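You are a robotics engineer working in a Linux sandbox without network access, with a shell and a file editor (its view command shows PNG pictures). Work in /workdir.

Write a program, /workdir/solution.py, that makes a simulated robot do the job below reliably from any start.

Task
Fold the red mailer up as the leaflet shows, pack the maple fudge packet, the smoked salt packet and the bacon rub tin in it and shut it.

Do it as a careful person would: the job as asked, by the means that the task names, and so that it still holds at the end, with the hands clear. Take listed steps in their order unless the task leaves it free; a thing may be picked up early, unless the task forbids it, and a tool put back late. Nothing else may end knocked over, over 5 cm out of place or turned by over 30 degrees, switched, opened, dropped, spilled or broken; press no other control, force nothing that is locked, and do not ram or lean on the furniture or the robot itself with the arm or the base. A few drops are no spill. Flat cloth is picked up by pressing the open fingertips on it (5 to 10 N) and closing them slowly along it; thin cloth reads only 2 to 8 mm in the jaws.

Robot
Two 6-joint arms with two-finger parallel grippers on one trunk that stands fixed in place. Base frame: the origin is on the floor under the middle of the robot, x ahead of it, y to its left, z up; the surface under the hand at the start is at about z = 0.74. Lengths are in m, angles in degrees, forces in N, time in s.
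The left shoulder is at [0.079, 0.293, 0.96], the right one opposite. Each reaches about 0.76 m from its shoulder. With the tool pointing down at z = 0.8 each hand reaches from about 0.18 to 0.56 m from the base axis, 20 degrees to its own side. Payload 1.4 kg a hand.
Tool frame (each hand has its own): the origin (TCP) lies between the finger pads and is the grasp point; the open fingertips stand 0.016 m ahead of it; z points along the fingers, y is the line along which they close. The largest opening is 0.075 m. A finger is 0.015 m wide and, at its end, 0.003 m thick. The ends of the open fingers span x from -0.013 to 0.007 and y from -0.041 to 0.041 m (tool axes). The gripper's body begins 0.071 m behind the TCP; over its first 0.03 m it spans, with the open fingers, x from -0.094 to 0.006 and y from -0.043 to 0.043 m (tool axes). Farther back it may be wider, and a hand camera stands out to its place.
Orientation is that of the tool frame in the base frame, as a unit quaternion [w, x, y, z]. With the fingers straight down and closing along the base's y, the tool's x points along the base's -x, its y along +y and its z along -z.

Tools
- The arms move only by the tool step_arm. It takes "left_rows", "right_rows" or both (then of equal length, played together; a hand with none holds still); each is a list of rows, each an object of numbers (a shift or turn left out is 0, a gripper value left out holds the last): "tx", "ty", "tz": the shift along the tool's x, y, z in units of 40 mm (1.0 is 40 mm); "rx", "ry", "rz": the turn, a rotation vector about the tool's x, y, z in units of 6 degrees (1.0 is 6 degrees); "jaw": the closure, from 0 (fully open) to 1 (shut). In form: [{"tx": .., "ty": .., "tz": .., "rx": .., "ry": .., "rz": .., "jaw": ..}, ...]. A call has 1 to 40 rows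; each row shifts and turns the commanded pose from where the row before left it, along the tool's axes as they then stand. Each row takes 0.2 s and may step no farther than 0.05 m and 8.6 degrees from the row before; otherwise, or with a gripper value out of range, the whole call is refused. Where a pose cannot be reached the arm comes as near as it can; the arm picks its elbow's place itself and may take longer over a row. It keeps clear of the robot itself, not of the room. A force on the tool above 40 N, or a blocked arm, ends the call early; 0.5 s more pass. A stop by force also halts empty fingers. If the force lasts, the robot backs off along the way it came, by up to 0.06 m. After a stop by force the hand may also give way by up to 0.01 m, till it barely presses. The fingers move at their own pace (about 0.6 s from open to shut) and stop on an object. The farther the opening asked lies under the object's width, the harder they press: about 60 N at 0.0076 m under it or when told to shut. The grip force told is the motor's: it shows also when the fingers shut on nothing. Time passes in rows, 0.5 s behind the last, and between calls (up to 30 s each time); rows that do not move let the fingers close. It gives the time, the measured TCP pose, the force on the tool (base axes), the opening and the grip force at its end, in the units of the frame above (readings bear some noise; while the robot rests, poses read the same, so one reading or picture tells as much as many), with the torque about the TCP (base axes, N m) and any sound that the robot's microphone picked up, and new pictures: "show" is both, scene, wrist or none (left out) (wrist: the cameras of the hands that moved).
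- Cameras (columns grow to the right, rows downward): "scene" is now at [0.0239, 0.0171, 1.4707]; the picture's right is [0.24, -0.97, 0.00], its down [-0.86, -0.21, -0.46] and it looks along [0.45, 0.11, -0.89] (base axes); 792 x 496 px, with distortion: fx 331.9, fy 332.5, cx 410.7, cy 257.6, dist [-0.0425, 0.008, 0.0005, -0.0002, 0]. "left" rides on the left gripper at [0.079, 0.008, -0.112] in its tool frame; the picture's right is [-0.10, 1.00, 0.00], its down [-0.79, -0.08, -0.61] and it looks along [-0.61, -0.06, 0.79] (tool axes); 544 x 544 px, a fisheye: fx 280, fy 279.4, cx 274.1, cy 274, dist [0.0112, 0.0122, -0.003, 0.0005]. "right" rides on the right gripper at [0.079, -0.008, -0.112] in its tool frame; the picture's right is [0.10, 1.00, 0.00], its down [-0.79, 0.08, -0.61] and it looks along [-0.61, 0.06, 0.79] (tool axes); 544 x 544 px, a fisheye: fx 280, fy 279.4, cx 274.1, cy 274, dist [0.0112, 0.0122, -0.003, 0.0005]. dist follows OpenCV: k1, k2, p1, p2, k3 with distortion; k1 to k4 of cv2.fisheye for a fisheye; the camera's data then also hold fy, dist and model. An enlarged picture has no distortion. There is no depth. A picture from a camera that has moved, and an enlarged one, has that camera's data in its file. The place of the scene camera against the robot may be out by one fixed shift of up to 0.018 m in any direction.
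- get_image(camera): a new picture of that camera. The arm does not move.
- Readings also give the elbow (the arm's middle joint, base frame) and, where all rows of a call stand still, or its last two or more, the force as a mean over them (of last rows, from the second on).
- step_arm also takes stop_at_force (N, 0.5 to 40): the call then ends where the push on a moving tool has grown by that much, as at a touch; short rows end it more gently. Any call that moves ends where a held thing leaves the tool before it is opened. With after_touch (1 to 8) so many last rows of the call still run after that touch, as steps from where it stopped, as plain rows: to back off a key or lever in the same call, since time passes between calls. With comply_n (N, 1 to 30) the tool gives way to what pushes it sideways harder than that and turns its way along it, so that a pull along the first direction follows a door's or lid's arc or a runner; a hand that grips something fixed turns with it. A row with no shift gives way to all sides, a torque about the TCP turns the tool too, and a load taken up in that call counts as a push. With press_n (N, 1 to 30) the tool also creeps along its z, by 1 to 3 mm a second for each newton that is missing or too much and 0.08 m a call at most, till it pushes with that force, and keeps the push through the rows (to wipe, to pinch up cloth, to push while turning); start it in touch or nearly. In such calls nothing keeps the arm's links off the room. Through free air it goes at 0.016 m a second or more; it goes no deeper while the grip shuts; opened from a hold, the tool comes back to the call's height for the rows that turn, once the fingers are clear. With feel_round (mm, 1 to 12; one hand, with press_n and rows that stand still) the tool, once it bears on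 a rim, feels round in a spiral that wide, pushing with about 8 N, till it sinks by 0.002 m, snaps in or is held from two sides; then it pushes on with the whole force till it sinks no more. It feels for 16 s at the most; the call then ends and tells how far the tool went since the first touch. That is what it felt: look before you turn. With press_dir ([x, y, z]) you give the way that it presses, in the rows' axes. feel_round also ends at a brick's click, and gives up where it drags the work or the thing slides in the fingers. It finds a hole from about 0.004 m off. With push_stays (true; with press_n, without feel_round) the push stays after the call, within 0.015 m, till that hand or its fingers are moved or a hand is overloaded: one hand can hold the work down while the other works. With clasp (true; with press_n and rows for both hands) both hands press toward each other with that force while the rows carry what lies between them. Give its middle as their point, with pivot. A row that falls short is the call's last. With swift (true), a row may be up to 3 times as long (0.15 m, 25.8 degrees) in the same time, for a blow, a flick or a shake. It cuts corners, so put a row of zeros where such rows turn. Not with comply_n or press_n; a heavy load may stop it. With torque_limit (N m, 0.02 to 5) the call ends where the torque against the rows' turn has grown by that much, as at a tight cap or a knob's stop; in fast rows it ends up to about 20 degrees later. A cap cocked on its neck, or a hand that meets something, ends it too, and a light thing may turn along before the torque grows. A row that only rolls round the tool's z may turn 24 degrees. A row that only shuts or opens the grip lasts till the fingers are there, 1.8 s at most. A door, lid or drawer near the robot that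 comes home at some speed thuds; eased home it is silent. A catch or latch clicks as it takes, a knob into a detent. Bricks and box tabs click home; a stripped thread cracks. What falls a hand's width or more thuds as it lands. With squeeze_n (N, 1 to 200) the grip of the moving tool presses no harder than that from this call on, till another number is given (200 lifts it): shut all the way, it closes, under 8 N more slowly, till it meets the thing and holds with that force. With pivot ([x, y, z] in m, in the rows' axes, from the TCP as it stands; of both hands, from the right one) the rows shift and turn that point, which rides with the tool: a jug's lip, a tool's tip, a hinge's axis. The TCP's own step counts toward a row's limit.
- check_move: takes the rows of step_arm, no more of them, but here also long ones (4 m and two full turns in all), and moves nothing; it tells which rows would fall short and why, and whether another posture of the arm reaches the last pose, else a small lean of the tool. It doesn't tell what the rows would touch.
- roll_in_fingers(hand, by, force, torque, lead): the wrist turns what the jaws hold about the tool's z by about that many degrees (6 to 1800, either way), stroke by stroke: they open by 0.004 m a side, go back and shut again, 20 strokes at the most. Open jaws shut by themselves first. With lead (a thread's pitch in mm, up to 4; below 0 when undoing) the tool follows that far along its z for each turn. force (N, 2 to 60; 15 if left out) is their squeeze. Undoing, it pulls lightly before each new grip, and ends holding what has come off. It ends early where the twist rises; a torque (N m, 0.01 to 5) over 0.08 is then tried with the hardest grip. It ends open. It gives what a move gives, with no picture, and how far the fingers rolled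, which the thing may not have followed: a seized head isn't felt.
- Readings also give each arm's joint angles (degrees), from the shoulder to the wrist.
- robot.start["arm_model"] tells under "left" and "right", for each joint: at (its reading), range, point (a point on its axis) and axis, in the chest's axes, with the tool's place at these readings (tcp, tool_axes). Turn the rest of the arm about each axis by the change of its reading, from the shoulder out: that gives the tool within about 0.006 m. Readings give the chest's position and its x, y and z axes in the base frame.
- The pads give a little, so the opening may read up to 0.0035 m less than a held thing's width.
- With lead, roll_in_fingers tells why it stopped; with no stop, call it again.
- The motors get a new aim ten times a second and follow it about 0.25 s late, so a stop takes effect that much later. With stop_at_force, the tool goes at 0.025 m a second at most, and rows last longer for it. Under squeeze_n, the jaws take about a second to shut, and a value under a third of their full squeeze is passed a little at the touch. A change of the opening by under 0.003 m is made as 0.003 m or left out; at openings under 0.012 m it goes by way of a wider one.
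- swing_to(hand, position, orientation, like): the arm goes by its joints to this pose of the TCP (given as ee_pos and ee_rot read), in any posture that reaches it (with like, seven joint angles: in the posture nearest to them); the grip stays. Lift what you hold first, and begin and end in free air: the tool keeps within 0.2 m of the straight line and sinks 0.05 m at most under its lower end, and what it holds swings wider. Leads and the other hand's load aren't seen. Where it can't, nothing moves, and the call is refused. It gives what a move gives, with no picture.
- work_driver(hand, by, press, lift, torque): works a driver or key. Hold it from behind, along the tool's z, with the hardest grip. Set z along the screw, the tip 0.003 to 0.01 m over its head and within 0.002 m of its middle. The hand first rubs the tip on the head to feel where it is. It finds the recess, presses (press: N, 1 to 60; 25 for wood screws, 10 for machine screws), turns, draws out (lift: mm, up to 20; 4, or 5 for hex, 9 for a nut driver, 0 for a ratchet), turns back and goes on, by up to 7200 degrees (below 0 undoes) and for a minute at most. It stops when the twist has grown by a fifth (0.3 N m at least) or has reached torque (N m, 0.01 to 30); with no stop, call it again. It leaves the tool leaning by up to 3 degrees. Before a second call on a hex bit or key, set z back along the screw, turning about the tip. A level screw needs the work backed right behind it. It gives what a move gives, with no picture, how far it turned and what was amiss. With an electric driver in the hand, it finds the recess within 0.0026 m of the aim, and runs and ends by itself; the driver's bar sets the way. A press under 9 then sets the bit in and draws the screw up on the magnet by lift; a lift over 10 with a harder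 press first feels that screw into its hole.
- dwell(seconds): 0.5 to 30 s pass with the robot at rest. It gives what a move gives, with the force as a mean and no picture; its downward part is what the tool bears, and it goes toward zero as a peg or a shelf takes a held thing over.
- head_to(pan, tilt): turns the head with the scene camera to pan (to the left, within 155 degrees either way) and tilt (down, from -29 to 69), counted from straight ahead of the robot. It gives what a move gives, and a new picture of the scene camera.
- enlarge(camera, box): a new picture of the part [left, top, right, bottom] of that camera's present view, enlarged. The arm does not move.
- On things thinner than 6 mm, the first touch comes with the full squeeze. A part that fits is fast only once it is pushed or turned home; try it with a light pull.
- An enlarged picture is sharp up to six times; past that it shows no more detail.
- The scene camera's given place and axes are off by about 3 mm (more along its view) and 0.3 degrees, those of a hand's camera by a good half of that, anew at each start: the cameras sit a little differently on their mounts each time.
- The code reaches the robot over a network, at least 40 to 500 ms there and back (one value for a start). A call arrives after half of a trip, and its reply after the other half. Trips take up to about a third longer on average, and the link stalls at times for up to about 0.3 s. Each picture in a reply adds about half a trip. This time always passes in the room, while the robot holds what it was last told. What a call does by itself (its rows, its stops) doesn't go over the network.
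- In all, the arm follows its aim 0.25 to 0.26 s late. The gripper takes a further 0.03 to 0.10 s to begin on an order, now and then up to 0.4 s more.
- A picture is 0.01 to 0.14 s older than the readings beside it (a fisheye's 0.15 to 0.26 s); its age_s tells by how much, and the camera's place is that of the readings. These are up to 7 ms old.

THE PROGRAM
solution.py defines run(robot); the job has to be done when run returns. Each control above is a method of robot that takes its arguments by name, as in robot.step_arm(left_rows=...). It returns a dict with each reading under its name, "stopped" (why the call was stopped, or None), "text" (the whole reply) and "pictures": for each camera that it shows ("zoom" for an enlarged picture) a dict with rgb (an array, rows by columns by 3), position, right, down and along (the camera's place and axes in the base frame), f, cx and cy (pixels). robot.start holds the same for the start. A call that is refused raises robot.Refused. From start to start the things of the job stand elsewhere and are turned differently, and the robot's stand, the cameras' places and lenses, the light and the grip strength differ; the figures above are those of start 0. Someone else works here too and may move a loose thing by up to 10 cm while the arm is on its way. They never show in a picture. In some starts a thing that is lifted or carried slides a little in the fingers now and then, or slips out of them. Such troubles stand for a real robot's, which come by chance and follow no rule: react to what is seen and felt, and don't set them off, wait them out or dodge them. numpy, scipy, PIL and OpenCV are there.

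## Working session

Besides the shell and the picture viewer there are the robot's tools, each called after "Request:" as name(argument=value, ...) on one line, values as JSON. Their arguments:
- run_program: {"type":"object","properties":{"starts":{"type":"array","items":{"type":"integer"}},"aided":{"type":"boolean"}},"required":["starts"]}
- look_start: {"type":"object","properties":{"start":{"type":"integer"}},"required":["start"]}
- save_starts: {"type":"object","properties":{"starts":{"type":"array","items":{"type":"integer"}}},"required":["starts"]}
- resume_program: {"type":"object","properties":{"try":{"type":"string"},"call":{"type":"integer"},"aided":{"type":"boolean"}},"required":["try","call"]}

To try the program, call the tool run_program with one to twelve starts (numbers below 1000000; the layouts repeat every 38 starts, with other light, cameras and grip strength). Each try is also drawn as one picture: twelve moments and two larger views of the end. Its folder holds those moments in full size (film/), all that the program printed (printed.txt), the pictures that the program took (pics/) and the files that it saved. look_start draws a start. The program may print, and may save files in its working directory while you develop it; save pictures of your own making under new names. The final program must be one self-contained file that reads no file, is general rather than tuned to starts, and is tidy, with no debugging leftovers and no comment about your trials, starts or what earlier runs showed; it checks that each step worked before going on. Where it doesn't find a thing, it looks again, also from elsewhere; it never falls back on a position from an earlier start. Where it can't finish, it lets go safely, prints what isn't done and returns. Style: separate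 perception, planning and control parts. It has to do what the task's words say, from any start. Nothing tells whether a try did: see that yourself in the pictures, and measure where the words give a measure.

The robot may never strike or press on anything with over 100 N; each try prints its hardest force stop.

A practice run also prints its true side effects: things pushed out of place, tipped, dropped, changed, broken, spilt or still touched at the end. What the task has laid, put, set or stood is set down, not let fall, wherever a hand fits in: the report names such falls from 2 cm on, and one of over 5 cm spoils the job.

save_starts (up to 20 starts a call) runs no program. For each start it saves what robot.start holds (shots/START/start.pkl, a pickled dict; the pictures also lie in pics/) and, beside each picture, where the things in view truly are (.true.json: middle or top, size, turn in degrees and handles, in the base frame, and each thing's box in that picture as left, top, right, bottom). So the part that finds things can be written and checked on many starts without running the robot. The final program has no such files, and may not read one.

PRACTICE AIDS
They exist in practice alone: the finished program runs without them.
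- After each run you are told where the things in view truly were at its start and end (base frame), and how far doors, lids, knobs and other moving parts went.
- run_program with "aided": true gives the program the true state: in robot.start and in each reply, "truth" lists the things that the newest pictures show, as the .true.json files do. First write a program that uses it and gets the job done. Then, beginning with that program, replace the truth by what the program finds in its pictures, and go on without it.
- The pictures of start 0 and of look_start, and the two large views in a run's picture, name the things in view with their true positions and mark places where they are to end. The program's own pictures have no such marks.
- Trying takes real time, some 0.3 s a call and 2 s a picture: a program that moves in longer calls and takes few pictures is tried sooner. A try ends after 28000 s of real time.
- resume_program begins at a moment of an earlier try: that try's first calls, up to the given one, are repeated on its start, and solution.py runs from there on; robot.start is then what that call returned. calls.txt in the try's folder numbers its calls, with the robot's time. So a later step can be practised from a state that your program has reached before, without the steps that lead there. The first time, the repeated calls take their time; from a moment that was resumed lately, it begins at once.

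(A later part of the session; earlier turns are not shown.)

```bash
cd /workdir/dev; cat src/00_head.py src/10_model.py src/20_control.py
```

```text
"""Folds the red mailer, packs the two packets and the tin in it and shuts it.

Lengths are in millimetres, angles in degrees and forces in newtons. The world frame is the
robot's base frame, lifted to the table top. The mailer's frame lies under the middle of its
bottom, with x to the right, y toward the lid and z up. A hand's frame is the tool frame, moved
to the ends of the fingers.
"""
import itertools

import cv2
import numpy as np
from scipy.spatial import cKDTree
from scipy.spatial.transform import Rotation

HANDS = ("left", "right")
TABLE_HEIGHT = 740.0
X, Y, Z = np.eye(3)


class Failure(Exception):
    """The job cannot be finished."""


class Setback(Failure):
    """A step went wrong and may be tried again."""


# ==========================================================================================
# Geometry
# ==========================================================================================

def vec(*values):
    return np.array(values, float)


def norm(v):
    return float(np.linalg.norm(v))


def unit(v):
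    return np.asarray(v, float) / norm(v)


def sin(degrees):
    return np.sin(np.radians(degrees))


def cos(degrees):
    return np.cos(np.radians(degrees))


def tan(degrees):
    return np.tan(np.radians(degrees))


def wrap(degrees):
    return (degrees + 180.0) % 360.0 - 180.0


def bearing(v):
    return float(np.degrees(np.arctan2(v[1], v[0])))


def steps(first, last, size):
    """Values from first to last, at most `size` apart."""
    return np.linspace(first, last, int(abs(last - first) / size + 0.999) + 1)


def between(keys, at):
    """Interpolates in a table that maps numbers to tuples."""
    return [float(np.interp(at, list(keys), column)) for column in zip(*keys.values())]


def cross(a, b):
    return a[..., [1, 2, 0]] * b[..., [2, 0, 1]] - a[..., [2, 0, 1]] * b[..., [1, 2, 0]]


def skew(v):
    return np.array([[0.0, -v[2], v[1]], [v[2], 0.0, -v[0]], [-v[1], v[0], 0.0]])


def rot_exp(w):
    """Rotation matrix of a rotation vector in radians."""
    angle = float(np.sqrt(w[0] * w[0] + w[1] * w[1] + w[2] * w[2]))
    if angle < 1e-12:
        return np.eye(3)
    k = skew(np.asarray(w) / angle)
    return np.eye(3) + np.sin(angle) * k + (1 - np.cos(angle)) * (k @ k)


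def rot_log(R):
    """Rotation vector in radians of a rotation matrix."""
    v = np.array([R[2, 1] - R[1, 2], R[0, 2] - R[2, 0], R[1, 0] - R[0, 1]]) / 2
    sine, cosine = norm(v), (np.trace(R) - 1) / 2
    if cosine < -0.99:
        return Rotation.from_matrix(R).as_rotvec()
    return v if sine < 1e-9 else v * np.arctan2(sine, cosine) / sine


def turn(axis, degrees):
    return rot_exp(unit(axis) * np.radians(degrees))


def world_point(metres):
    """A point given in the robot's base frame, in the world frame."""
    return np.asarray(metres, float) * 1000 - TABLE_HEIGHT * Z


class Pose:
    """A rigid frame: origin p and axes R."""

    def __init__(self, p=(0, 0, 0), R=None):
        self.p = np.asarray(p, float)
        self.R = np.eye(3) if R is None else R

    @staticmethod
    def flat(x, y, yaw):
        return Pose((x, y, 0), turn(Z, yaw))

    @staticmethod
    def hinged(point, axis, degrees):
        """The motion that turns about an axis through a point."""
        R = turn(axis, degrees)
        return Pose(point - R @ point, R)

    @property
    def yaw(self):
        return bearing(self.R[:, 0])

    def __matmul__(self, other):
        return Pose(self.p + self.R @ other.p, self.R @ other.R)

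    def __call__(self, points):
        return np.asarray(points, float) @ self.R.T + self.p

    def inverse(self):
        return Pose(-self.R.T @ self.p, self.R.T)

    def shifted(self, shift):
        return Pose(self.p + shift, self.R)

    def nudged(self, twist):
        """Shifted by twist[:3] and turned about its own origin by twist[3:] (radians)."""
        return Pose(self.p + twist[:3], rot_exp(twist[3:]) @ self.R)

    def twist_to(self, other):
        return np.r_[other.p - self.p, rot_log(other.R @ self.R.T)]


WORLD = Pose()


# ==========================================================================================
# Models of the mailer and of the robot
# ==========================================================================================

CARD = 2.6
CREASE_TORQUE = 1.8  # N mm for each mm of a crease that is being bent
LEFT, RIGHT = -1, 1
SIDE_NAME = {LEFT: "left", RIGHT: "right"}


class Panel:
    """A stiff part of the blank: its outline as it lies flat, and the crease that carries it."""

    def __init__(self, parent, hinge, outward, outline):
        self.parent = parent
        self.hinge = vec(*hinge, CARD / 2)
        self.outward = vec(*outward, 0)
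        self.axis = cross(self.outward, Z)
        outline = np.array(outline, float)
        if np.sum(outline[:, 0] * np.roll(outline[:, 1], -1) - outline[:, 1] * np.roll(outline[:, 0], -1)) < 0:
            outline = outline[::-1]
        self.outline = np.c_[outline, np.full(len(outline), CARD / 2)]
        self.torque = CREASE_TORQUE * np.ptp(self.outline @ self.axis)


def mailer_panels():
    """The panels of the blank, each after the one that it hangs on."""
    def across(half):
        return half + [(-x, y) for x, y in half[::-1] if x]

    def along(half):
        return half + [(x, -y) for x, y in half[::-1]]

    panels = {
        "bottom": Panel(None, (0, 0), (1, 0), across([(98.3, -56.5), (98.3, 56.5)])),
        "front wall": Panel("bottom", (0, -56.5), (0, -1), across(
            [(0, -108.5), (6, -110.5), (9.5, -115), (10, -119), (95.3, -119), (95.3, -56.5)])),
        "back wall": Panel("bottom", (0, 56.5), (0, 1), across([(95.3, 56.5), (95.3, 119.6)])),
        "lid": Panel("back wall", (0, 119.6), (0, 1), across([(87.6, 119.6), (87.6, 229.3)])),
        "tuck flap": Panel("lid", (0, 229.3), (0, 1), across(
            [(82.7, 229.3), (82.7, 263), (81, 271.5), (76.3, 278.7), (69, 283.5), (60.7, 285.2)])),
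    }
    ear = [(95, 59.5), (143.5, 59.5), (147.5, 63.5), (147.5, 101.7), (122.5, 115.3), (95, 117.3)]
    wing = [(87.3, 121.5), (97, 123), (106, 127.5), (115, 134), (124, 143.5), (141.3, 168),
            (141.3, 203), (87.3, 222)]
    right_half = {
        "front ear": ("front wall", (95, -88), [(x, -y) for x, y in ear]),
        "back ear": ("back wall", (95, 88), ear),
        "outer wall": ("bottom", (98.3, 0), along([(98.3, 58), (161.4, 58)])),
        "wall top": ("outer wall", (161.4, 0), along([(161.4, 54), (168.1, 54)])),
        "inner wall": ("wall top", (168.1, 0), along([(168.1, 53.7), (230.4, 50.8)])),
        "lid wing": ("lid", (87.3, 175), wing),
    }
    for side, prefix in SIDE_NAME.items():
        for name, (parent, hinge, outline) in right_half.items():
            parent = f"{prefix} {parent}" if parent in right_half else parent
            panels[f"{prefix} {name}"] = Panel(parent, (side * hinge[0], hinge[1]), (side, 0),
                                               [(side * x, y) for x, y in outline])
    return panels


PANELS = mailer_panels()
CREASES = [name for name in PANELS if name != "bottom"]


def part(side, name):
    return f"{SIDE_NAME[side]} {name}"


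def hangs_on(name, creases):
    """Whether one of these creases carries the panel."""
    return name is not None and (name in creases or hangs_on(PANELS[name].parent, creases))


def fold(angles):
    """For each panel, the motion that takes it from the flat blank to its folded place."""
    motions = {"bottom": Pose()}
    for name in CREASES:
        panel, angle = PANELS[name], angles.get(name, 0.0)
        motions[name] = motions[panel.parent]
        if angle:
            motions[name] = motions[name] @ Pose.hinged(panel.hinge, panel.axis, angle)
    return motions


class Item:
    """A thing to be packed. Its frame lies under its middle, with x along its length."""

    HEIGHT = 18.0

    def __init__(self, name, length, width, tint):
        self.name, self.length, self.width, self.tint = name, length, width, vec(*tint)
        self.round = length == width
        if self.round:
            corners = [(cos(angle), sin(angle), 0) for angle in range(0, 360, 15)]
        else:
            corners = [(1, 1, 0), (-1, 1, 0), (-1, -1, 0), (1, -1, 0)]
        self.outline = np.array(corners) * vec(length / 2, width / 2, 0)

    def nearest_alike(self, place, other):
        """The same place, counted so that it is turned least against the other."""
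        swing = 0 if self.round else (place.yaw - other.yaw + 90) % 180 - 90
        return Pose(place.p, turn(Z, other.yaw + swing))


FUDGE = Item("maple fudge packet", 78, 40, (0.3, -1.5))
SALT = Item("smoked salt packet", 66, 40, (-0.45, 0.45))
TIN = Item("bacon rub tin", 49, 49, (-0.6, -0.35))
ITEMS = (FUDGE, SALT, TIN)


class Chain:
    """Kinematics of one arm as its motors read it. Joint angles are in radians."""

    JOINTS = [0, 1, 3, 4, 5, 6]
    FINGER_END = 16.0

    def __init__(self, model, chest):
        self.q0 = np.radians(model["at"])[self.JOINTS]
        self.limits = np.radians(model["range"])[self.JOINTS]
        self.points = chest(np.array(model["point"])[self.JOINTS] * 1000)
        self.axes = np.array([chest.R @ unit(model["axis"][i]) for i in self.JOINTS])
        axes = Rotation.from_matrix(np.array(model["tool_axes"]).T).as_matrix()
        self.hand = chest @ Pose(np.array(model["tcp"]) * 1000, axes) @ Pose(self.FINGER_END * Z)
        self._k = np.array([skew(axis) for axis in self.axes])
        self._kk = self._k @ self._k

    def links(self, q):
        """The hand's pose, and a point on each joint's axis with the axis itself."""
        d = (q - self.q0)[:, None, None]
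        turns = np.eye(3) + np.sin(d) * self._k + (1 - np.cos(d)) * self._kk
        R, t = np.eye(3), np.zeros(3)
        axes, points = np.empty((6, 3)), np.empty((6, 3))
        for i in range(6):
            axes[i], points[i] = R @ self.axes[i], R @ self.points[i] + t
            R = R @ turns[i]
            t = points[i] - R @ self.points[i]
        return Pose(t, R) @ self.hand, points, axes

    def forward(self, q):
        """The hand's pose and its Jacobian."""
        hand, points, axes = self.links(q)
        return hand, np.vstack([cross(axes, hand.p - points).T, axes.T])

    def inverse(self, goal, q, forward=None, margin=0.0):
        """The joint angles that come nearest to the goal from the guess q, and the miss."""
        forward = forward or self.forward
        weight = vec(1, 1, 1, 100, 100, 100)
        low, high = self.limits[:, 0] + margin, self.limits[:, 1] - margin
        q = np.clip(q, low, high)
        for _ in range(40):
            hand, J = forward(q)
            error, J = hand.twist_to(goal) * weight, J * weight[:, None]
            slope = J.T @ error
            J = J * ~((q <= low) & (slope < 0) | (q >= high) & (slope > 0))
            step = np.linalg.solve(J.T @ J + (10 + 2 * norm(error)) * np.eye(6), J.T @ error)
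            size = np.abs(step).max()
            if size < 2e-5:
                break
            q = np.clip(q + step * min(1.0, 0.4 / size), low, high)
        return q, norm(error)

    def guess(self, goal):
        """An elbow-up posture from which the inverse kinematics find the goal."""
        azimuth = np.radians(bearing(goal.p - self.points[0]))
        if self.axes[0][2] < 0:
            azimuth = -azimuth
        return np.r_[azimuth, np.radians([40, 85, 55, 90, 0])]


# ==========================================================================================
# Control
# ==========================================================================================

OPEN = 75.0


class Blocked(Setback):
    """The robot ended a motion early."""


class Lost(Blocked):
    """The robot ended a motion because something went out of the fingers."""


class Way:
    """A point of a hand's path: its pose, its opening, and the force and torque that it is to exert."""

    def __init__(self, pose, force=(0, 0, 0), width=None, torque=(0, 0, 0)):
        self.pose, self.width = pose, width
        self.force, self.torque = np.asarray(force, float), np.asarray(torque, float)

    @property
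    def load(self):
        return np.r_[self.force, self.torque]

    def seen_from(self, frame):
        """The same way, given in the frame in which `frame` places this one's."""
        return Way(frame @ self.pose, frame.R @ self.force, self.width, frame.R @ self.torque)


class Arm:
    """One arm. It turns paths into rows that allow for its soft and sticky joints."""

    STIFFNESS = vec(80, 80, 80, 10, 10, 10) * 1000
    DEAD_BAND = np.radians([0.35, 1.5, 0.95, 0.8, 0.8, 0.8])
    LIMIT_MARGIN, MOST_BEND = np.radians(2.0), np.radians(13.5)
    STAND_CORNER = vec(150, 153)
    FINGER_SPHERES = [(0, 1.5, -6, 8), (-4, 3, -17, 12), (-11, 4, -33, 18), (-6, 8, -55, 17), (-34, 8, -58, 22),
                      (-12, 10, -76, 21), (-42, 10, -78, 21), (-72, 10, -80, 21)]
    GRIPPER_SPHERES = [(x, y, -102, 27) for x in (-16, -44, -72) for y in (-22, 22)] + [
        (-44, 0, -135, 36), (-44, 0, -170, 36), (15, 0, -138, 15), (38, 0, -138, 15), (60, 0, -138, 15),
        (89, 0, -140, 24)]

    def __init__(self, name, start):
        self.name = name
        chest = Pose(world_point(start["chest position"]), np.array(start["chest axes"]).T)
        self.chain = Chain(start["arm_model"][name], chest)
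        self.joint_offsets, self.stand = np.zeros(6), Pose()
        self.bands = np.array([self.DEAD_BAND, self.DEAD_BAND])
        self.read(start)
        self.restart()
        self.width_sent = self.width

    def read(self, reply):
        w, x, y, z = reply[f"{self.name}_ee_rot"]
        tool = Pose(world_point(reply[f"{self.name}_ee_pos"]), Rotation.from_quat([x, y, z, w]).as_matrix())
        self.reading = tool @ Pose(Chain.FINGER_END * Z)
        joints = np.radians(reply[f"{self.name}_joint angles"])[Chain.JOINTS]
        self.q = self.chain.inverse(self.reading, joints)[0]
        self.width = reply[f"{self.name}_width"] * 1000
        self.sensed_force = np.array(reply[f"{self.name}_contact_force"], float)

    def restart(self):
        """Take the pose that is read as the one that is commanded."""
        self.aim, self.aim_q, self.goal_q = self.reading, self.q, self.q
        self.heading, self.load = np.zeros(6), np.zeros(6)

    def fell_short(self):
        """The robot has changed the command: reckon it from where the joints have got to."""
        self.goal_q, self.load = self.q, np.zeros(6)
        self.aim_q = self.q + self.heading * self.DEAD_BAND
        self.aim = self.chain.forward(self.aim_q)[0]

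    def forward(self, q):
        """The hand's true pose at these joint readings, and its Jacobian."""
        hand, J = self.chain.forward(q + self.joint_offsets)
        return self.stand @ hand, J

    @property
    def pose(self):
        return self.forward(self.q)[0]

    @property
    def goal(self):
        return self.forward(self.goal_q)[0]

    def solve(self, pose, q=None):
        """Joint readings for a true pose, and by how much they miss it."""
        return self.chain.inverse(pose, self.chain.guess(pose) if q is None else q, self.forward, self.LIMIT_MARGIN)

    def spheres(self, q=None, width=None, upper_arm=True):
        """Centres and radii of spheres that cover the arm and its gripper."""
        hand, points, axes = self.chain.links((self.q if q is None else q) + self.joint_offsets)
        half = (self.width if width is None else width) / 2
        gripper = [(x, side * (half + y), z, r) for side in (-1, 1) for x, y, z, r in self.FINGER_SPHERES]
        gripper = np.array(gripper + self.GRIPPER_SPHERES)
        motor = points[4] + 30 * axes[4] * np.sign((points[4] - points[5]) @ axes[4])
        centres, radii = [hand(gripper[:, :3]), motor], [gripper[:, 3], [38]]
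        for joint, count, radius in ((1, 6 * upper_arm, 50), (2, 7, 44), (3, 2, 40), (4, 2, 38)):
            centres.append(np.linspace(points[joint], points[joint + 1], count))
            radii.append(np.full(count, radius))
        return self.stand(np.vstack(centres)), np.concatenate(radii)

    def bend(self, q, load):
        """How far a load at the hand bends each joint."""
        return self.chain.forward(q)[1].T @ load / self.STIFFNESS

    def ease(self, ways, least=0.0):
        """How far the ways stay from the arm's limits, in about degrees; no use going on under `least`."""
        ease, q = 30.0, None
        for way in ways:
            q, miss = self.solve(way.pose, q)
            joints, (low, high) = np.degrees(q), np.degrees(self.chain.limits).T
            centres, radii = self.spheres(q, way.width, upper_arm=False)
            plate = np.hypot(*np.maximum(centres[:, [0, 2]] - self.STAND_CORNER, 0).T) - radii
            spare = np.degrees(self.MOST_BEND - np.abs(self.bend(q, way.load)).max())
            ease = min(ease, (joints - low).min() - 2, (high - joints).min() - 2, (joints[2] - 22) / 2, 146 - joints[2],
                       80 - abs(joints[4] - 90), plate.min() / 2, 4 * spare + 6, 30 - 30 * miss)
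            if ease < least:
                break
        return ease

    def rows_along(self, ways, step, swing):
        """Rows for straight lines from way to way, at most `step` mm and `swing` degrees each."""
        rows, pose, load, width = [], self.goal, self.load, self.width_sent
        for way in ways:
            twist, end_width = pose.twist_to(way.pose), width if way.width is None else way.width
            count = int(max(norm(twist[:3]) / step, np.degrees(norm(twist[3:])) / swing,
                            norm(way.force - load[:3]) / 5, abs(end_width - width) / 25) + 0.99) or 1
            for share in np.arange(1, count + 1) / count:
                q = self.solve(pose.nudged(twist * share), self.goal_q)[0]
                rows += self._rows_to(q, load + (way.load - load) * share)
                self._set_width(rows[-1], width + (end_width - width) * share, share == 1)
            pose, load, width = way.pose, way.load, end_width
        return rows

    def rows_by_joints(self, ways, step, swing):
        """Rows for a journey through free air, on which the joints turn evenly."""
        rows = []
        for way in ways:
            first, last = self.goal_q, self.solve(way.pose)[0]
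            shift = norm(way.pose.p - self.goal.p)
            count = int(max(shift / step, np.degrees(np.abs(last - first).max()) / swing)) + 1
            for share in np.arange(1, count + 1) / count:
                rows += self._rows_to(first + (last - first) * share, way.load)
        if ways[-1].width is not None:
            self._set_width(rows[0], ways[-1].width, True)
        return rows

    def _set_width(self, row, width, exact):
        if abs(width - self.width_sent) > (0.01 if exact else 3.5):
            self.width_sent = width
            row["jaw"] = float(np.clip(1 - width / OPEN, 0, 1))

    def _rows_to(self, q, load):
        """Aim beyond q by the joints' dead bands and by what the load bends them."""
        self.heading = np.clip(self.heading + (q - self.goal_q) / np.radians(0.15), -1, 1)
        self.goal_q, self.load = q, load
        bend = self.bend(q, load)
        bend *= min(1.0, self.MOST_BEND / (np.abs(bend).max() + 1e-9))
        aim_q = q + bend + self.heading * np.where(self.heading > 0, *self.bands)
        self.aim_q = np.clip(aim_q, *self.chain.limits.T)
        aim = self.chain.forward(self.aim_q)[0]
        to_tool = Pose(-Chain.FINGER_END * Z)
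        change = (self.aim @ to_tool).inverse() @ aim @ to_tool
        self.aim = aim
        spin = rot_log(change.R)
        count = int(max(norm(change.p) / 49, np.degrees(norm(spin)) / 8.5)) + 1
        rows = []
        for i in range(count):
            shift = rot_exp(spin * i / count).T @ change.p
            values = np.r_[shift / 40, np.degrees(spin) / 6] / count
            rows.append(dict(zip(("tx", "ty", "tz", "rx", "ry", "rz"), values.tolist())))
        return rows

    def learn_dead_bands(self):
        """At rest in free air, each joint trails its aim by its dead band."""
        trail = (self.aim_q - self.q) * self.heading
        for i in np.flatnonzero(np.abs(self.heading) == 1):
            band = self.bands[int(self.heading[i] < 0)]
            band[i] += 0.6 * (np.clip(trail[i], 0.2 * self.DEAD_BAND[i], 2 * self.DEAD_BAND[i]) - band[i])


class Body:
    """The robot: moves the two arms together and keeps their readings."""

    def __init__(self, robot):
        self.robot = robot
        self.arms = {name: Arm(name, robot.start) for name in HANDS}
        self.clicks = 0

    def move(self, paths, step=12.0, swing=5.0, rest=1, **options):
        """Lead each hand in straight lines along its ways, then rest for some rows."""
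        rows = {hand: self.arms[hand].rows_along(ways, step, swing) for hand, ways in paths.items()}
        self._play(rows, rest, **options)

    def travel(self, hand, ways):
        """Take a hand through free air along its ways."""
        self._play({hand: self.arms[hand].rows_by_joints(ways, 35.0, 7.0)}, 2)
        self.arms[hand].learn_dead_bands()

    def wait(self, seconds):
        self._note(self.robot.dwell(seconds=seconds))

    def _play(self, rows, rest, **options):
        count = max(map(len, rows.values())) + rest
        rows = {hand: own + [{}] * (count - len(own)) for hand, own in rows.items()}
        for first in range(0, count, 40):
            reply = self.robot.step_arm(**{f"{hand}_rows": own[first:first + 40] for hand, own in rows.items()},
                                        **options)
            self._note(reply)
            if reply["stopped"]:
                self._restart(moving=rows)
                raise (Lost if "left the tool" in reply["stopped"] else Blocked)(reply["stopped"])
            for hand in rows:
                if f"{hand} hand out of reach" in reply["text"]:
                    self.arms[hand].fell_short()
                    raise Blocked(f"the {hand} hand fell short")

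    def _restart(self, moving):
        """A stop leaves both arms slack where they are. One that was holding takes up its load again."""
        holding = {hand: Way(arm.goal, arm.load[:3], None, arm.load[3:])
                   for hand, arm in self.arms.items() if hand not in moving and arm.load.any()}
        for arm in self.arms.values():
            arm.restart()
        for hand in moving:
            self.arms[hand].width_sent = self.arms[hand].width
        if holding:
            self.move({hand: [way] for hand, way in holding.items()})

    def _note(self, reply):
        self.clicks += sum(line.count("click") for line in reply["text"].splitlines() if line.startswith("heard"))
        for arm in self.arms.values():
            arm.read(reply)
```

```bash
cd /workdir/dev; cat src/30_vision.py src/35_sight.py
```

```text
# ==========================================================================================
# Perception: pictures, and the fit of the mailer's model to them
# ==========================================================================================

RED = 0.23


class Picture:
    """One picture with its lens, and the camera's place as the robot gives it."""

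    def __init__(self, camera, data):
        self.camera, self.data = camera, data
        self.given = Pose(world_point(data["position"]), np.stack([data["right"], data["down"], data["along"]], 1))
        self.pose = self.given
        self.focal = vec(data["f"], data.get("fy", data["f"]))
        self.centre = vec(data["cx"], data["cy"])
        self.rgb = cv2.GaussianBlur(data["rgb"].astype(np.float32), (0, 0), 0.8)
        self.size = vec(*self.rgb.shape[1::-1])
        total = self.rgb.sum(2)
        self.redness = (self.rgb[..., 0] - self.rgb[..., 1]) / (total + 15)
        self.shade = np.log(total + 15)

    def project(self, points):
        local = (points - self.pose.p) @ self.pose.R
        radius, depth = np.hypot(local[..., 0], local[..., 1]) + 1e-9, local[..., 2]
        k = self.data.get("dist", np.zeros(4))
        if self.data.get("model") == "fisheye":
            angle = np.arctan2(radius, depth)
            scale = angle * np.polyval([k[3], k[2], k[1], k[0], 1], angle ** 2) / radius
        else:
            depth = np.maximum(depth, 1.0)
            scale = np.polyval([k[1], k[0], 1], np.minimum(radius / depth, 2) ** 2) / depth
        return local[..., :2] * scale[..., None] * self.focal + self.centre

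    def contains(self, pixels, margin=3):
        inside = ((pixels > margin) & (pixels < self.size - 1 - margin)).all(-1)
        if self.data.get("model") == "fisheye":
            inside &= np.linalg.norm(pixels - self.centre, axis=-1) < 1.07 * self.focal[0]
        return inside

    @staticmethod
    def sample(image, pixels):
        pixels = pixels.astype(np.float32)
        return cv2.remap(image, pixels[..., 0], pixels[..., 1], cv2.INTER_LINEAR, borderMode=cv2.BORDER_REPLICATE)


def inside_outline(points, outline):
    """Which of the points lie inside the polygon, going by x and y."""
    a, b = outline, np.roll(outline, -1, 0)
    x, y = points[:, None, 0], points[:, None, 1]
    crossing = a[:, 0] + (y - a[:, 1]) * (b[:, 0] - a[:, 0]) / (b[:, 1] - a[:, 1] + 1e-9)
    return (((a[:, 1] > y) != (b[:, 1] > y)) & (x < crossing)).sum(1) % 2 == 1


def first_hits(eye, targets, places):
    """How far the eye sees toward each target till it meets a panel, and that panel's normal."""
    rays = (targets - eye) / np.linalg.norm(targets - eye, axis=1)[:, None]
    distance, normal = np.full(len(rays), np.inf), np.zeros_like(rays)
    for name, place in places.items():
        outline = PANELS[name].outline
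        origin, local = place.inverse()(eye), rays @ place.R
        reach = (CARD / 2 - origin[2]) / (local[:, 2] + 1e-12)
        points = origin + local * reach[:, None]
        near = (points[:, :2] > outline[:, :2].min(0)) & (points[:, :2] < outline[:, :2].max(0))
        hit = np.flatnonzero(near.all(1) & (reach > 0) & (reach < distance))
        hit = hit[inside_outline(points[hit], outline)]
        distance[hit], normal[hit] = reach[hit], place.R[:, 2]
    return distance, normal


def hidden_by(spheres, eye, points):
    """Which of the points the eye cannot see for the spheres."""
    centres, radii = spheres
    distance = np.linalg.norm(points - eye, axis=1)
    along = (points - eye) / distance[:, None] @ (centres - eye).T
    off = np.sum((centres - eye) ** 2, 1) - along ** 2
    around_eye = np.linalg.norm(centres - eye, axis=1) < radii + 20
    return ((off < radii ** 2) & (along > 0) & (along < distance[:, None]) & ~around_eye).any(1)


def outline_samples(outline, spacing=4.0):
    """Points along a panel's sides, the outward normals there, and which of them show the flutes' ends."""
    points, normals = [], []
    for a, b in zip(outline, np.roll(outline, -1, 0)):
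        count = int(norm(b - a) / spacing) - 1
        if count > 0:
            points += list(np.linspace(a, b, count + 2)[1:-1])
            normals += [unit(cross(b - a, Z))] * count
    points, normals = np.array(points), np.array(normals)
    joined = np.any([inside_outline(points + 0.7 * normals, panel.outline) for panel in PANELS.values()], 0)
    return points, normals, ~joined & (np.abs(normals[:, 1]) > 0.7)


EDGE_SAMPLES = {name: outline_samples(panel.outline) for name, panel in PANELS.items()}


class Edges:
    """The points on the panels' edges that a picture should show.

    Each is either on the border of the red, or on a stripe of cut flutes that lies before red,
    or on a mere step in the shade between two red faces.
    """

    def __init__(self, picture, places, spheres, names=PANELS):
        eye = picture.pose.p
        points = np.vstack([places[name](EDGE_SAMPLES[name][0]) for name in names])
        outward = np.vstack([EDGE_SAMPLES[name][1] @ places[name].R.T for name in names])
        fluted = np.concatenate([EDGE_SAMPLES[name][2] for name in names])
        counts = [len(EDGE_SAMPLES[name][0]) for name in names]
        normal = np.repeat([places[name].R[:, 2] for name in names], counts, 0)
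        panel = np.repeat(list(names), counts)

        distance = np.linalg.norm(points - eye, axis=1)
        rays = (points - eye) / distance[:, None]
        away = cross(rays, cross(outward, normal))
        facing = np.linalg.norm(away, axis=1)
        away *= (np.sign(np.sum(away * outward, 1)) / (facing + 1e-9))[:, None]
        rim = normal * np.sign(np.sum(normal * away, 1))[:, None] * CARD / 2
        behind, behind_normal = first_hits(eye, points + rim + 2.5 * away, places)
        on_red = np.isfinite(behind)
        fluted &= np.sum(outward * rays, 1) < -0.35
        edge_on = np.abs(np.sum(normal * rays, 1)) < 0.07
        same_face = (np.abs(np.sum(behind_normal * normal, 1)) > 0.8) & (behind < distance + 14)
        seen = (first_hits(eye, points, places)[0] > distance - 5) | edge_on
        seen &= (behind > distance - 12) & ~same_face & (facing > 0.3)
        points = points + rim * (~on_red * np.where(fluted, -1, 1))[:, None]
        seen &= picture.contains(picture.project(points), 6) & ~hidden_by(spheres, eye, points)

        self.points, self.panel = points[seen], panel[seen]
        self.border, self.stripe = ~on_red[seen], (on_red & fluted)[seen]
        self.distinct = self.border | self.stripe
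        self.pixels = picture.project(self.points)
        slopes = np.stack([picture.project(self.points + 0.05 * axis) - self.pixels for axis in (X, Y, Z)], 2) / 0.05
        along = np.einsum("nij,nj->ni", slopes, cross(outward, normal)[seen])
        across = along[:, ::-1] * [1, -1] / (np.linalg.norm(along, axis=1)[:, None] + 1e-12)
        self.across = across * np.sign(np.einsum("ni,nij,nj->n", across, slopes, away[seen]))[:, None]
        self.gradient = np.einsum("ni,nij->nj", self.across, slopes)
        self.scale = np.linalg.norm(self.gradient, axis=1)
        self.noise = np.hypot(0.5, np.select([self.border, self.stripe], [0.4, 0.6], 1.2) * self.scale)

    def responses(self, picture, offsets):
        """How well an edge of the expected kind shows at these offsets across each point's edge."""
        pixels = self.pixels[:, None] + offsets[:, None] * self.across[:, None]

        def on_both_sides(image, gap):
            step = (gap * self.across)[:, None]
            return picture.sample(image, pixels - step), picture.sample(image, pixels + step)

        gap = np.where(self.stripe, 2 + CARD / 2 * self.scale, 3)[:, None]
        inner, outer = on_both_sides(picture.redness, gap)
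        border = np.subtract(*on_both_sides(picture.redness, 1)) * (outer <= RED) / 0.15
        stripe = (np.minimum(inner, outer) - picture.sample(picture.redness, pixels)) * (outer > RED) / 0.18
        step = np.abs(np.subtract(*on_both_sides(picture.shade, 1))) * (outer > RED) / 0.15
        response = np.select([self.border[:, None], self.stripe[:, None]], [border, stripe], step)
        return response * (inner > RED) * picture.contains(pixels)

    def find(self, picture, reach):
        """For each point the offset of the best edge within its reach, and whether there is one."""
        offsets = np.arange(-int(reach.max()) - 1, int(reach.max()) + 1.1, 0.5)
        response = self.responses(picture, offsets)
        peak = np.zeros_like(response, bool)
        peak[:, 1:-1] = (response[:, 1:-1] >= response[:, :-2]) & (response[:, 1:-1] > response[:, 2:])
        nearness = np.exp(-0.5 * (offsets / reach[:, None]) ** 2) * (np.abs(offsets) <= reach[:, None])
        score = np.sqrt(np.clip(response, 0, 2)) * nearness * (peak & (response > 0.35))
        rows, best = np.arange(len(score)), np.clip(score.argmax(1), 1, len(offsets) - 2)
        before, at, after = (response[rows, best + i] for i in (-1, 0, 1))
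        fraction = np.clip(0.5 * (before - after) / np.minimum(before - 2 * at + after, -1e-6), -1, 1)
        return offsets[best] + 0.5 * fraction, score.max(1) > 0

    def support(self, picture, leeway=3.5):
        """The evidence for these edges: those found within some millimetres count for, the others against."""
        if not len(self.points):
            return 0.0
        reach = 1 + leeway * self.scale
        offsets, found = self.find(picture, reach)
        return float(np.sum((found * (1.7 - 0.7 * (offsets / reach) ** 2) - 0.7) * np.where(self.distinct, 1, 0.3)))


class Tracker:
    """One estimate of the mailer's place and creases and of the errors of cameras and arms.

    The state holds, in millimetres and radians: the mailer's x, y and yaw; its crease angles;
    the scene camera's error; for each arm the offsets of its joints, of its stand and of its
    camera; and the play in the joints of the arm that took the newest picture.
    """

    PLACE, SCENE, PLAY = slice(0, 3), slice(19, 25), slice(61, 67)
    CREASE = {name: 3 + i for i, name in enumerate(CREASES)}
    JOINTS = {"left": slice(25, 31), "right": slice(43, 49)}
    STAND = {"left": slice(31, 37), "right": slice(49, 55)}
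    MOUNT = {"left": slice(37, 43), "right": slice(55, 61)}
    PLAY_SPREAD = np.radians(0.12)
    STAND_PIVOT = vec(400, 0, 0)
    ENOUGH = 0.55

    def __init__(self, arms):
        self.arms = arms
        arm = np.r_[[np.radians(1.8)] * 6, [1.5] * 3, [0.004] * 3, [1.2] * 3, [0.003] * 3]
        spread = np.r_[100, 100, 1, [0.01] * len(CREASES), [9] * 3, [0.006] * 3, arm, arm, [self.PLAY_SPREAD] * 6]
        self.state, self.cover = np.zeros(len(spread)), np.diag(spread ** 2)

    @property
    def place(self):
        x, y, yaw = self.state[self.PLACE]
        return Pose.flat(x, y, np.degrees(yaw))

    @property
    def angles(self):
        return {name: float(np.degrees(self.state[i])) for name, i in self.CREASE.items()}

    def spread(self, crease):
        return float(np.degrees(np.sqrt(self.cover[self.CREASE[crease], self.CREASE[crease]])))

    def panel_places(self, angles=None):
        place = self.place
        return {name: place @ motion for name, motion in fold(angles or self.angles).items()}

    def spheres(self):
        centres, radii = zip(*(arm.spheres() for arm in self.arms.values()))
        return np.vstack(centres), np.concatenate(radii)

    def _forget(self, index, value, spread):
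        self.cover[index, :] = self.cover[:, index] = 0
        self.state[index], self.cover[index, index] = value, spread ** 2

    def expect_place(self, place, shift, swing):
        for i, (value, spread) in enumerate(zip((*place.p[:2], np.radians(place.yaw)),
                                                (shift, shift, np.radians(swing)))):
            self._forget(i, value, spread)

    def expect_angle(self, crease, angle, spread):
        self._forget(self.CREASE[crease], np.radians(angle), np.radians(spread))

    def loosen(self, shift=2.0, swing=1.0, bend=1.0):
        """Allow for small motions since the last picture."""
        self.cover[:19, :19] += np.diag(np.r_[shift, shift, np.radians(swing), [np.radians(bend)] * 16] ** 2)

    def place_camera(self, picture):
        """Set the picture's camera, and the arms, to where the estimate has them."""
        for hand, arm in self.arms.items():
            arm.joint_offsets = self.state[self.JOINTS[hand]].copy()
            arm.stand = Pose(self.STAND_PIVOT).nudged(self.state[self.STAND[hand]]) @ Pose(-self.STAND_PIVOT)
        if picture.camera == "scene":
            picture.pose = picture.given.nudged(self.state[self.SCENE])
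        else:
            arm = self.arms[picture.camera]
            mount = arm.reading.inverse() @ picture.given @ Pose().nudged(self.state[self.MOUNT[arm.name]])
            picture.pose = arm.forward(arm.q + self.state[self.PLAY])[0] @ mount

    def _jacobian(self, picture, edges, places):
        """How each edge point's offset in the picture changes with the state."""
        g, points = edges.gradient, edges.points
        H = np.zeros((len(points), len(self.state)))

        def about(pivot):
            return cross(points - pivot, g)

        H[:, :2], H[:, 2] = g[:, :2], about(self.place.p)[:, 2]
        carried = {name: edges.panel == name for name in PANELS}
        for name in CREASES[::-1]:
            panel, place = PANELS[name], places[name]
            H[:, self.CREASE[name]] = about(place(panel.hinge)) @ (place.R @ panel.axis) * carried[name]
            carried[panel.parent] = carried[panel.parent] | carried[name]
        if picture.camera == "scene":
            H[:, self.SCENE] = -np.c_[g, about(picture.pose.p)]
            return H
        hand, arm = picture.camera, self.arms[picture.camera]
        _, pivots, axes = arm.chain.links(arm.q + arm.joint_offsets)
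        H[:, self.JOINTS[hand]] = H[:, self.PLAY] = -np.stack([about(p) @ a for p, a in zip(pivots, axes)], 1)
        H[:, self.STAND[hand]] = -np.c_[g, about(self.STAND_PIVOT)]
        H[:, self.MOUNT[hand]] = -np.c_[g @ picture.pose.R, about(picture.pose.p) @ picture.pose.R]
        return H

    def scan(self, picture, crease, span, spread):
        """Try a crease's angles over a span; take the one that the picture supports, if any does."""
        angles, spheres = self.angles, self.spheres()
        self.place_camera(picture)
        tries = steps(*span, 4)
        support = [Edges(picture, self.panel_places({**angles, crease: angle}), spheres).support(picture)
                   for angle in tries]
        doubt = 2.5 * np.log1p(((tries - angles[crease]) / spread) ** 2)
        self.expect_angle(crease, tries[np.argmax(support - doubt)], 4)

    def fit(self, picture, names=PANELS):
        """Fit the estimate to some panels in a picture, unless that shows too few of their edges."""
        for index in range(self.PLAY.start, self.PLAY.stop):
            self._forget(index, 0.0, self.PLAY_SPREAD)
        prior, information = self.state.copy(), np.linalg.inv(self.cover)
        spheres, share = self.spheres(), 0.0
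        for trust in (2.5, 1.6, 1.0, 0.5, 0.25, 0.1, 0.0):
            self.place_camera(picture)
            places = self.panel_places()
            edges = Edges(picture, places, spheres, names)
            if edges.distinct.sum() < 30:
                share = 0.0
                break
            H, noise = self._jacobian(picture, edges, places), edges.noise
            reach = np.clip(trust * np.sqrt(np.sum(H @ self.cover * H, 1)) + 2.5 * noise, 2, 50)
            offsets, found = edges.find(picture, reach)
            step = np.zeros(len(prior))
            for width in (1.0, 0.7, 0.5, 0.35, 0.3):
                misfit = (offsets - H @ step) / np.maximum(width * reach, noise)
                weight = found / (1 + misfit ** 2) ** 2 / (3 * noise) ** 2
                posterior = information + (H.T * weight) @ H
                step = np.linalg.solve(posterior, H.T @ (weight * offsets) + information @ (prior - self.state))
            self.state = self.state + step
            share = float(np.mean((found & (np.abs(offsets - H @ step) < 2 * noise))[edges.distinct]))
        if share > self.ENOUGH:
            self.cover = np.linalg.inv(posterior)
        else:
            self.state = prior
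        self.state[self.PLAY] = 0
        self.place_camera(picture)
        self.share = share  #dev
        return share > self.ENOUGH


class Grid:
    """Square cells on a level plane; the rows run along x and the columns along y."""

    def __init__(self, origin, shape, cell, height=0.0):
        self.origin, self.shape, self.cell, self.height = np.asarray(origin, float), shape, cell, height
        rows, columns = np.indices(shape)
        self.points = np.dstack([origin[0] + cell * rows, origin[1] + cell * columns, np.full(shape, height)])

    def cells(self, points):
        """The rows and columns of the cells nearest to these points."""
        index = np.round((points[..., :2] - self.origin) / self.cell).astype(int)
        return tuple(np.moveaxis(np.clip(index, 0, np.array(self.shape) - 1), -1, 0))

    def mask(self, polygons):
        mask = np.zeros(self.shape, np.uint8)
        for polygon in polygons:
            corners = (polygon[:, :2] - self.origin) / self.cell
            cv2.fillPoly(mask, [np.round(corners[:, ::-1] * 16).astype(np.int32)], 1, shift=4)
        return mask

    def shadow(self, eye, points):
        """Where the eye sees these points on the plane."""
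        return eye + (points - eye) * ((eye[2] - self.height) / (eye[2] - points[:, 2:]))

    def view(self, picture, image):
        return picture.sample(image, picture.project(self.points))

    def seen(self, picture, spheres):
        """Which cells the picture shows, clear of the arms."""
        hidden = hidden_by(spheres, picture.pose.p, self.points[::2, ::2].reshape(-1, 3))
        hidden = hidden.reshape(self.shape[0] // 2, -1).repeat(2, 0).repeat(2, 1)
        return picture.contains(picture.project(self.points)) & ~hidden

    def distances(self, mask):
        """How far each cell lies from the mask."""
        return cv2.distanceTransform((mask == 0).astype(np.uint8), cv2.DIST_L2, 5) * self.cell


BENCH = Grid((-100, -800), (290, 400), 4.0)


def disc(radius):
    return cv2.getStructuringElement(cv2.MORPH_ELLIPSE, (2 * radius + 1, 2 * radius + 1))


def convex(points):
    """The corners of the convex hull of these points, going by x and y."""
    return points[cv2.convexHull(points[:, :2].astype(np.float32), returnPoints=False)[:, 0]]


def mailer_mask(grid, eye, place, angles):
    """The cells that the mailer hides from the eye."""
    outlines = [(place @ motion)(PANELS[name].outline) for name, motion in fold(angles).items()]
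    return cv2.morphologyEx(grid.mask([grid.shadow(eye, outline) for outline in outlines]), cv2.MORPH_CLOSE, disc(1))


def item_mask(grid, eye, item, place):
    """The cells that an item hides from the eye."""
    corners = place(np.vstack([item.outline, item.outline + Item.HEIGHT * Z]))
    return grid.mask([convex(grid.shadow(eye, corners))])


def match_mailer(picture, spheres, angles, around, swings, radius):
    """Where the mailer's outline, turned by one of the swings, best fits the red in a picture."""
    evidence = np.where(BENCH.view(picture, picture.redness) > RED, 1, -1) * BENCH.seen(picture, spheres)
    best = (-1.0, around)
    for swing in swings:
        place = Pose.flat(*around.p[:2], around.yaw + swing)
        inside = mailer_mask(BENCH, picture.pose.p, place, angles)
        fringe = cv2.dilate(inside, disc(5))
        left, top, width, height = cv2.boundingRect(fringe)
        template = (2.0 * inside - fringe)[top:top + height, left:left + width]
        scores = cv2.matchTemplate(evidence.astype(np.float32), template.astype(np.float32), cv2.TM_CCORR) / fringe.sum()
        rows, columns = np.indices(scores.shape)
        scores[np.hypot(rows - top, columns - left) * BENCH.cell > radius] = -1
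        _, score, _, (column, row) = cv2.minMaxLoc(scores)
        if score > best[0]:
            best = (score, place.shifted(BENCH.cell * vec(row - top, column - left, 0)))
    return best[1]


def tints(colours):
    """The red and the blue of colours against their green, as logarithms."""
    logs = np.log(colours + 10)
    return logs[..., [0, 2]] - logs[..., [1]]


def contrast(image):
    return np.sqrt((np.array(np.gradient(image, axis=(0, 1))) ** 2).sum((0, 3)))


def table_tint(colours):
    """The tint that this light and camera give to the grey of the table."""
    tint = tints(colours[colours.sum(-1) > 120])
    tint = tint[np.linalg.norm(tint, axis=-1) < 0.35]
    return np.median(tint, 0) if len(tint) else np.zeros(2)


def item_evidence(colours, grey, item):
    """From 0 to 1, how far each colour leans from grey toward the item's."""
    tint = tints(colours) - grey
    along = tint @ unit(item.tint)
    match = np.clip((along / (np.linalg.norm(tint, axis=-1) + 1e-6) - 0.8) / 0.1, 0, 1)
    return (match * np.clip((along - 0.05) / (0.3 * norm(item.tint)), 0, 1)).astype(np.float32)


def item_sightings(picture, spheres, item, region):
    """The points of a region that look most like the item, each with the table's tint."""
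    colours, seen = BENCH.view(picture, picture.rgb), BENCH.seen(picture, spheres)
    grey, eye = table_tint(colours[seen & region]), picture.pose.p
    evidence = item_evidence(colours, grey, item) * seen
    ring = disc(17).astype(np.float32)
    ring[3:-3, 3:-3] -= disc(14)
    score = cv2.blur(evidence, (9, 9)) - 2 * cv2.filter2D(evidence, -1, ring / ring.sum())
    score = cv2.blur(score, (3, 3)) * region
    for _ in range(2):
        _, best, _, (column, row) = cv2.minMaxLoc(score)
        if best > 0.1:
            point = BENCH.points[row, column]
            yield point + (eye - point) * vec(1, 1, 0) * Item.HEIGHT / 2 / eye[2], grey
        cv2.circle(score, (column, row), 15, 0, -1)


def fit_item(picture, spheres, item, near, grey=None, radius=24):
    """The item's place within a radius of a point, from its tint and the rim of its top, and how well that fits."""
    half = 52 + radius
    grid = Grid(near[:2] - half, (2 * half, 2 * half), 1.0, near[2] + Item.HEIGHT)
    colours, seen = grid.view(picture, picture.rgb), grid.seen(picture, spheres)
    if seen.mean() < 0.2:
        return Pose(near), 0.0
    evidence = (2 * item_evidence(colours, table_tint(colours[seen]) if grey is None else grey, item) - 0.6) * seen
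    edges = np.tanh(contrast(cv2.GaussianBlur(np.log(colours + 20), (0, 0), 1.0)) / 0.15) * seen

    def best_of(yaws):
        fits = []
        for yaw in yaws:
            place, core = Pose(near, turn(Z, yaw)), np.s_[radius:-radius, radius:-radius]
            body, top = item_mask(grid, picture.pose.p, item, place), grid.mask([place(item.outline)])
            rim = cv2.morphologyEx(top, cv2.MORPH_GRADIENT, disc(1))
            layers = (evidence, (2.0 * body - cv2.dilate(body, disc(4))) / body.sum()), (edges, rim / rim.sum())
            scores = sum(cv2.matchTemplate(image.astype(np.float32), template[core].astype(np.float32), cv2.TM_CCORR)
                         for image, template in layers)
            _, score, _, (column, row) = cv2.minMaxLoc(scores)
            fits.append((score, place.shifted(vec(row - radius, column - radius, 0))))
        return max(fits, key=lambda fit: fit[0])

    score, place = best_of([0] if item.round else range(0, 180, 8))
    if not item.round:
        score, place = best_of(place.yaw + np.arange(-6, 6.1, 1.5))
    return place, score


class Table:
    """Where the table top is, and what stands on it besides the things of the job."""

    ROBOT_EDGE = 195.0

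    def __init__(self, picture, spheres, covered):
        """`covered` marks the cells that the mailer hides."""
        colours = BENCH.view(picture, picture.rgb)
        seen = BENCH.seen(picture, spheres) & (BENCH.points[..., 0] > self.ROBOT_EDGE)
        logs, covered = np.log(colours + 20), cv2.dilate(covered, disc(3))
        shore = (cv2.dilate(covered, disc(7)) > covered) & seen
        grey = np.linalg.norm(tints(colours) - table_tint(colours[shore]), axis=2) < 0.16
        even = cv2.morphologyEx((seen & grey & (contrast(logs) < 0.09)).astype(np.uint8), cv2.MORPH_OPEN, disc(2))
        count, patches = cv2.connectedComponents(even, connectivity=4)
        brightness, bare = logs.mean(2), np.zeros(BENCH.shape, np.uint8)
        usual = np.median(brightness[shore & (even > 0)])
        for patch in (patches == label for label in range(1, count)):
            if (patch & shore).sum() > 30 and abs(np.median(brightness[patch & shore]) - usual) < 0.3:
                bare[patch] = 1
        self.top = BENCH.mask([convex(BENCH.points[bare > 0])])
        clear = cv2.morphologyEx(bare | covered, cv2.MORPH_CLOSE, disc(3))
        things = cv2.morphologyEx(self.top & ~clear & seen, cv2.MORPH_OPEN, disc(10))
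        self.things = cv2.dilate(things, disc(5)) & self.top & ~clear
        self._from_things, self._from_edge = BENCH.distances(self.things), BENCH.distances(1 - self.top)

    def room(self, points):
        """How far these points lie from the things that stand on the table."""
        return self._from_things[BENCH.cells(points)]

    def support(self, points):
        """How far these points lie inside the table's edge."""
        return self._from_edge[BENCH.cells(points)]


class Sight:
    """Takes the pictures and keeps the estimates of the mailer, the items and the table."""

    def __init__(self, robot, arms):
        self.robot, self.tracker = robot, Tracker(arms)
        self.overview, self.table, self.items = None, None, {}

    def picture(self, camera):
        picture = Picture(camera, self.robot.get_image(camera=camera)["pictures"][camera])
        self.tracker.place_camera(picture)
        if camera == "scene":
            self.overview = picture
        return picture

    def close_up(self, points, margin=10):
        """An enlarged picture of the scene around these points."""
        self.tracker.place_camera(self.overview)
        pixels, size = self.overview.project(points), self.overview.size
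        low, high = pixels.min(0) - margin, pixels.max(0) + margin
        half = size / 2 * np.clip(((high - low) / size).max(), 1 / 6, 1)
        middle = np.clip((low + high) / 2, half, size - half)
        box = [int(v) for v in (*(middle - half), *(middle + half))]
        picture = Picture("scene", self.robot.enlarge(camera="scene", box=box)["pictures"]["zoom"])
        self.tracker.place_camera(picture)
        return picture

    def mailer_picture(self):
        places = self.tracker.panel_places()
        return self.close_up(np.vstack([place(PANELS[name].outline) for name, place in places.items()]), 16)

    def find_mailer(self, names=PANELS, anywhere=False):
        """Search for the mailer as it is folded now: around its last place, or on the whole table."""
        picture, tracker = self.picture("scene"), self.tracker
        spheres, before = tracker.spheres(), (tracker.state.copy(), tracker.cover.copy())
        place, span, radius = (Pose.flat(400, 0, 0), 180, 450) if anywhere else (tracker.place, 48, 140)
        for swings in (np.arange(-span, span + 1, 6), np.arange(-6, 7, 2), np.arange(-2, 3)):
            place = match_mailer(picture, spheres, tracker.angles, place, swings, radius)
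        tracker.expect_place(place, 10, 3)
        if tracker.fit(picture, names) and tracker.fit(self.mailer_picture(), names):
            return True
        tracker.state, tracker.cover = before
        tracker.place_camera(picture)
        return False

    def look(self, hand):
        """Refine the estimate with a hand's camera; search anew if the mailer is not where it was."""
        self.tracker.loosen()
        picture = self.picture(hand)
        if not self.tracker.fit(picture) and self.find_mailer():
            self.tracker.fit(picture)

    def measure(self, *creases):
        """Find the mailer's place anew, and the angles of these creases however far they are off."""
        tracker, steady = self.tracker, [name for name in PANELS if not hangs_on(name, creases)]
        tracker.loosen(4, 2)
        picture = self.mailer_picture()
        if not tracker.fit(picture, steady):
            if not (self.find_mailer(steady) or self.find_mailer(steady, anywhere=True)):
                raise Setback("the mailer is not to be seen")
            picture = self.mailer_picture()
        for crease in creases:
            tracker.scan(picture, crease, (-20, 132), 8)
        if creases:
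            tracker.fit(picture)

    def map_table(self):
        tracker, picture = self.tracker, self.overview
        tracker.place_camera(picture)
        self.table = Table(picture, tracker.spheres(), mailer_mask(BENCH, picture.pose.p, tracker.place, tracker.angles))

    def find_item(self, item, picture):
        """Search the table for an item, as far as a picture shows it."""
        spheres, region = self.tracker.spheres(), cv2.dilate(self.table.top, disc(3)) & ~self.table.things
        for near, grey in item_sightings(picture, spheres, item, region > 0):
            closer = self.close_up(near + 70 * np.array([X, -X, Y, -Y]), 0) if picture.camera == "scene" else picture
            place, score = fit_item(closer, spheres, item, near, grey)
            if score > 0.95:
                self.items[item] = place
                return True
        self.items.pop(item, None)
        return False

    def check_item(self, item, picture, radius=24):
        """Refine an item's place with a picture, if that shows it where it was."""
        place, score = fit_item(picture, self.tracker.spheres(), item, self.items[item].p, None, radius)
        if score > 0.65:
            self.items[item] = place
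        return score > 0.65
```

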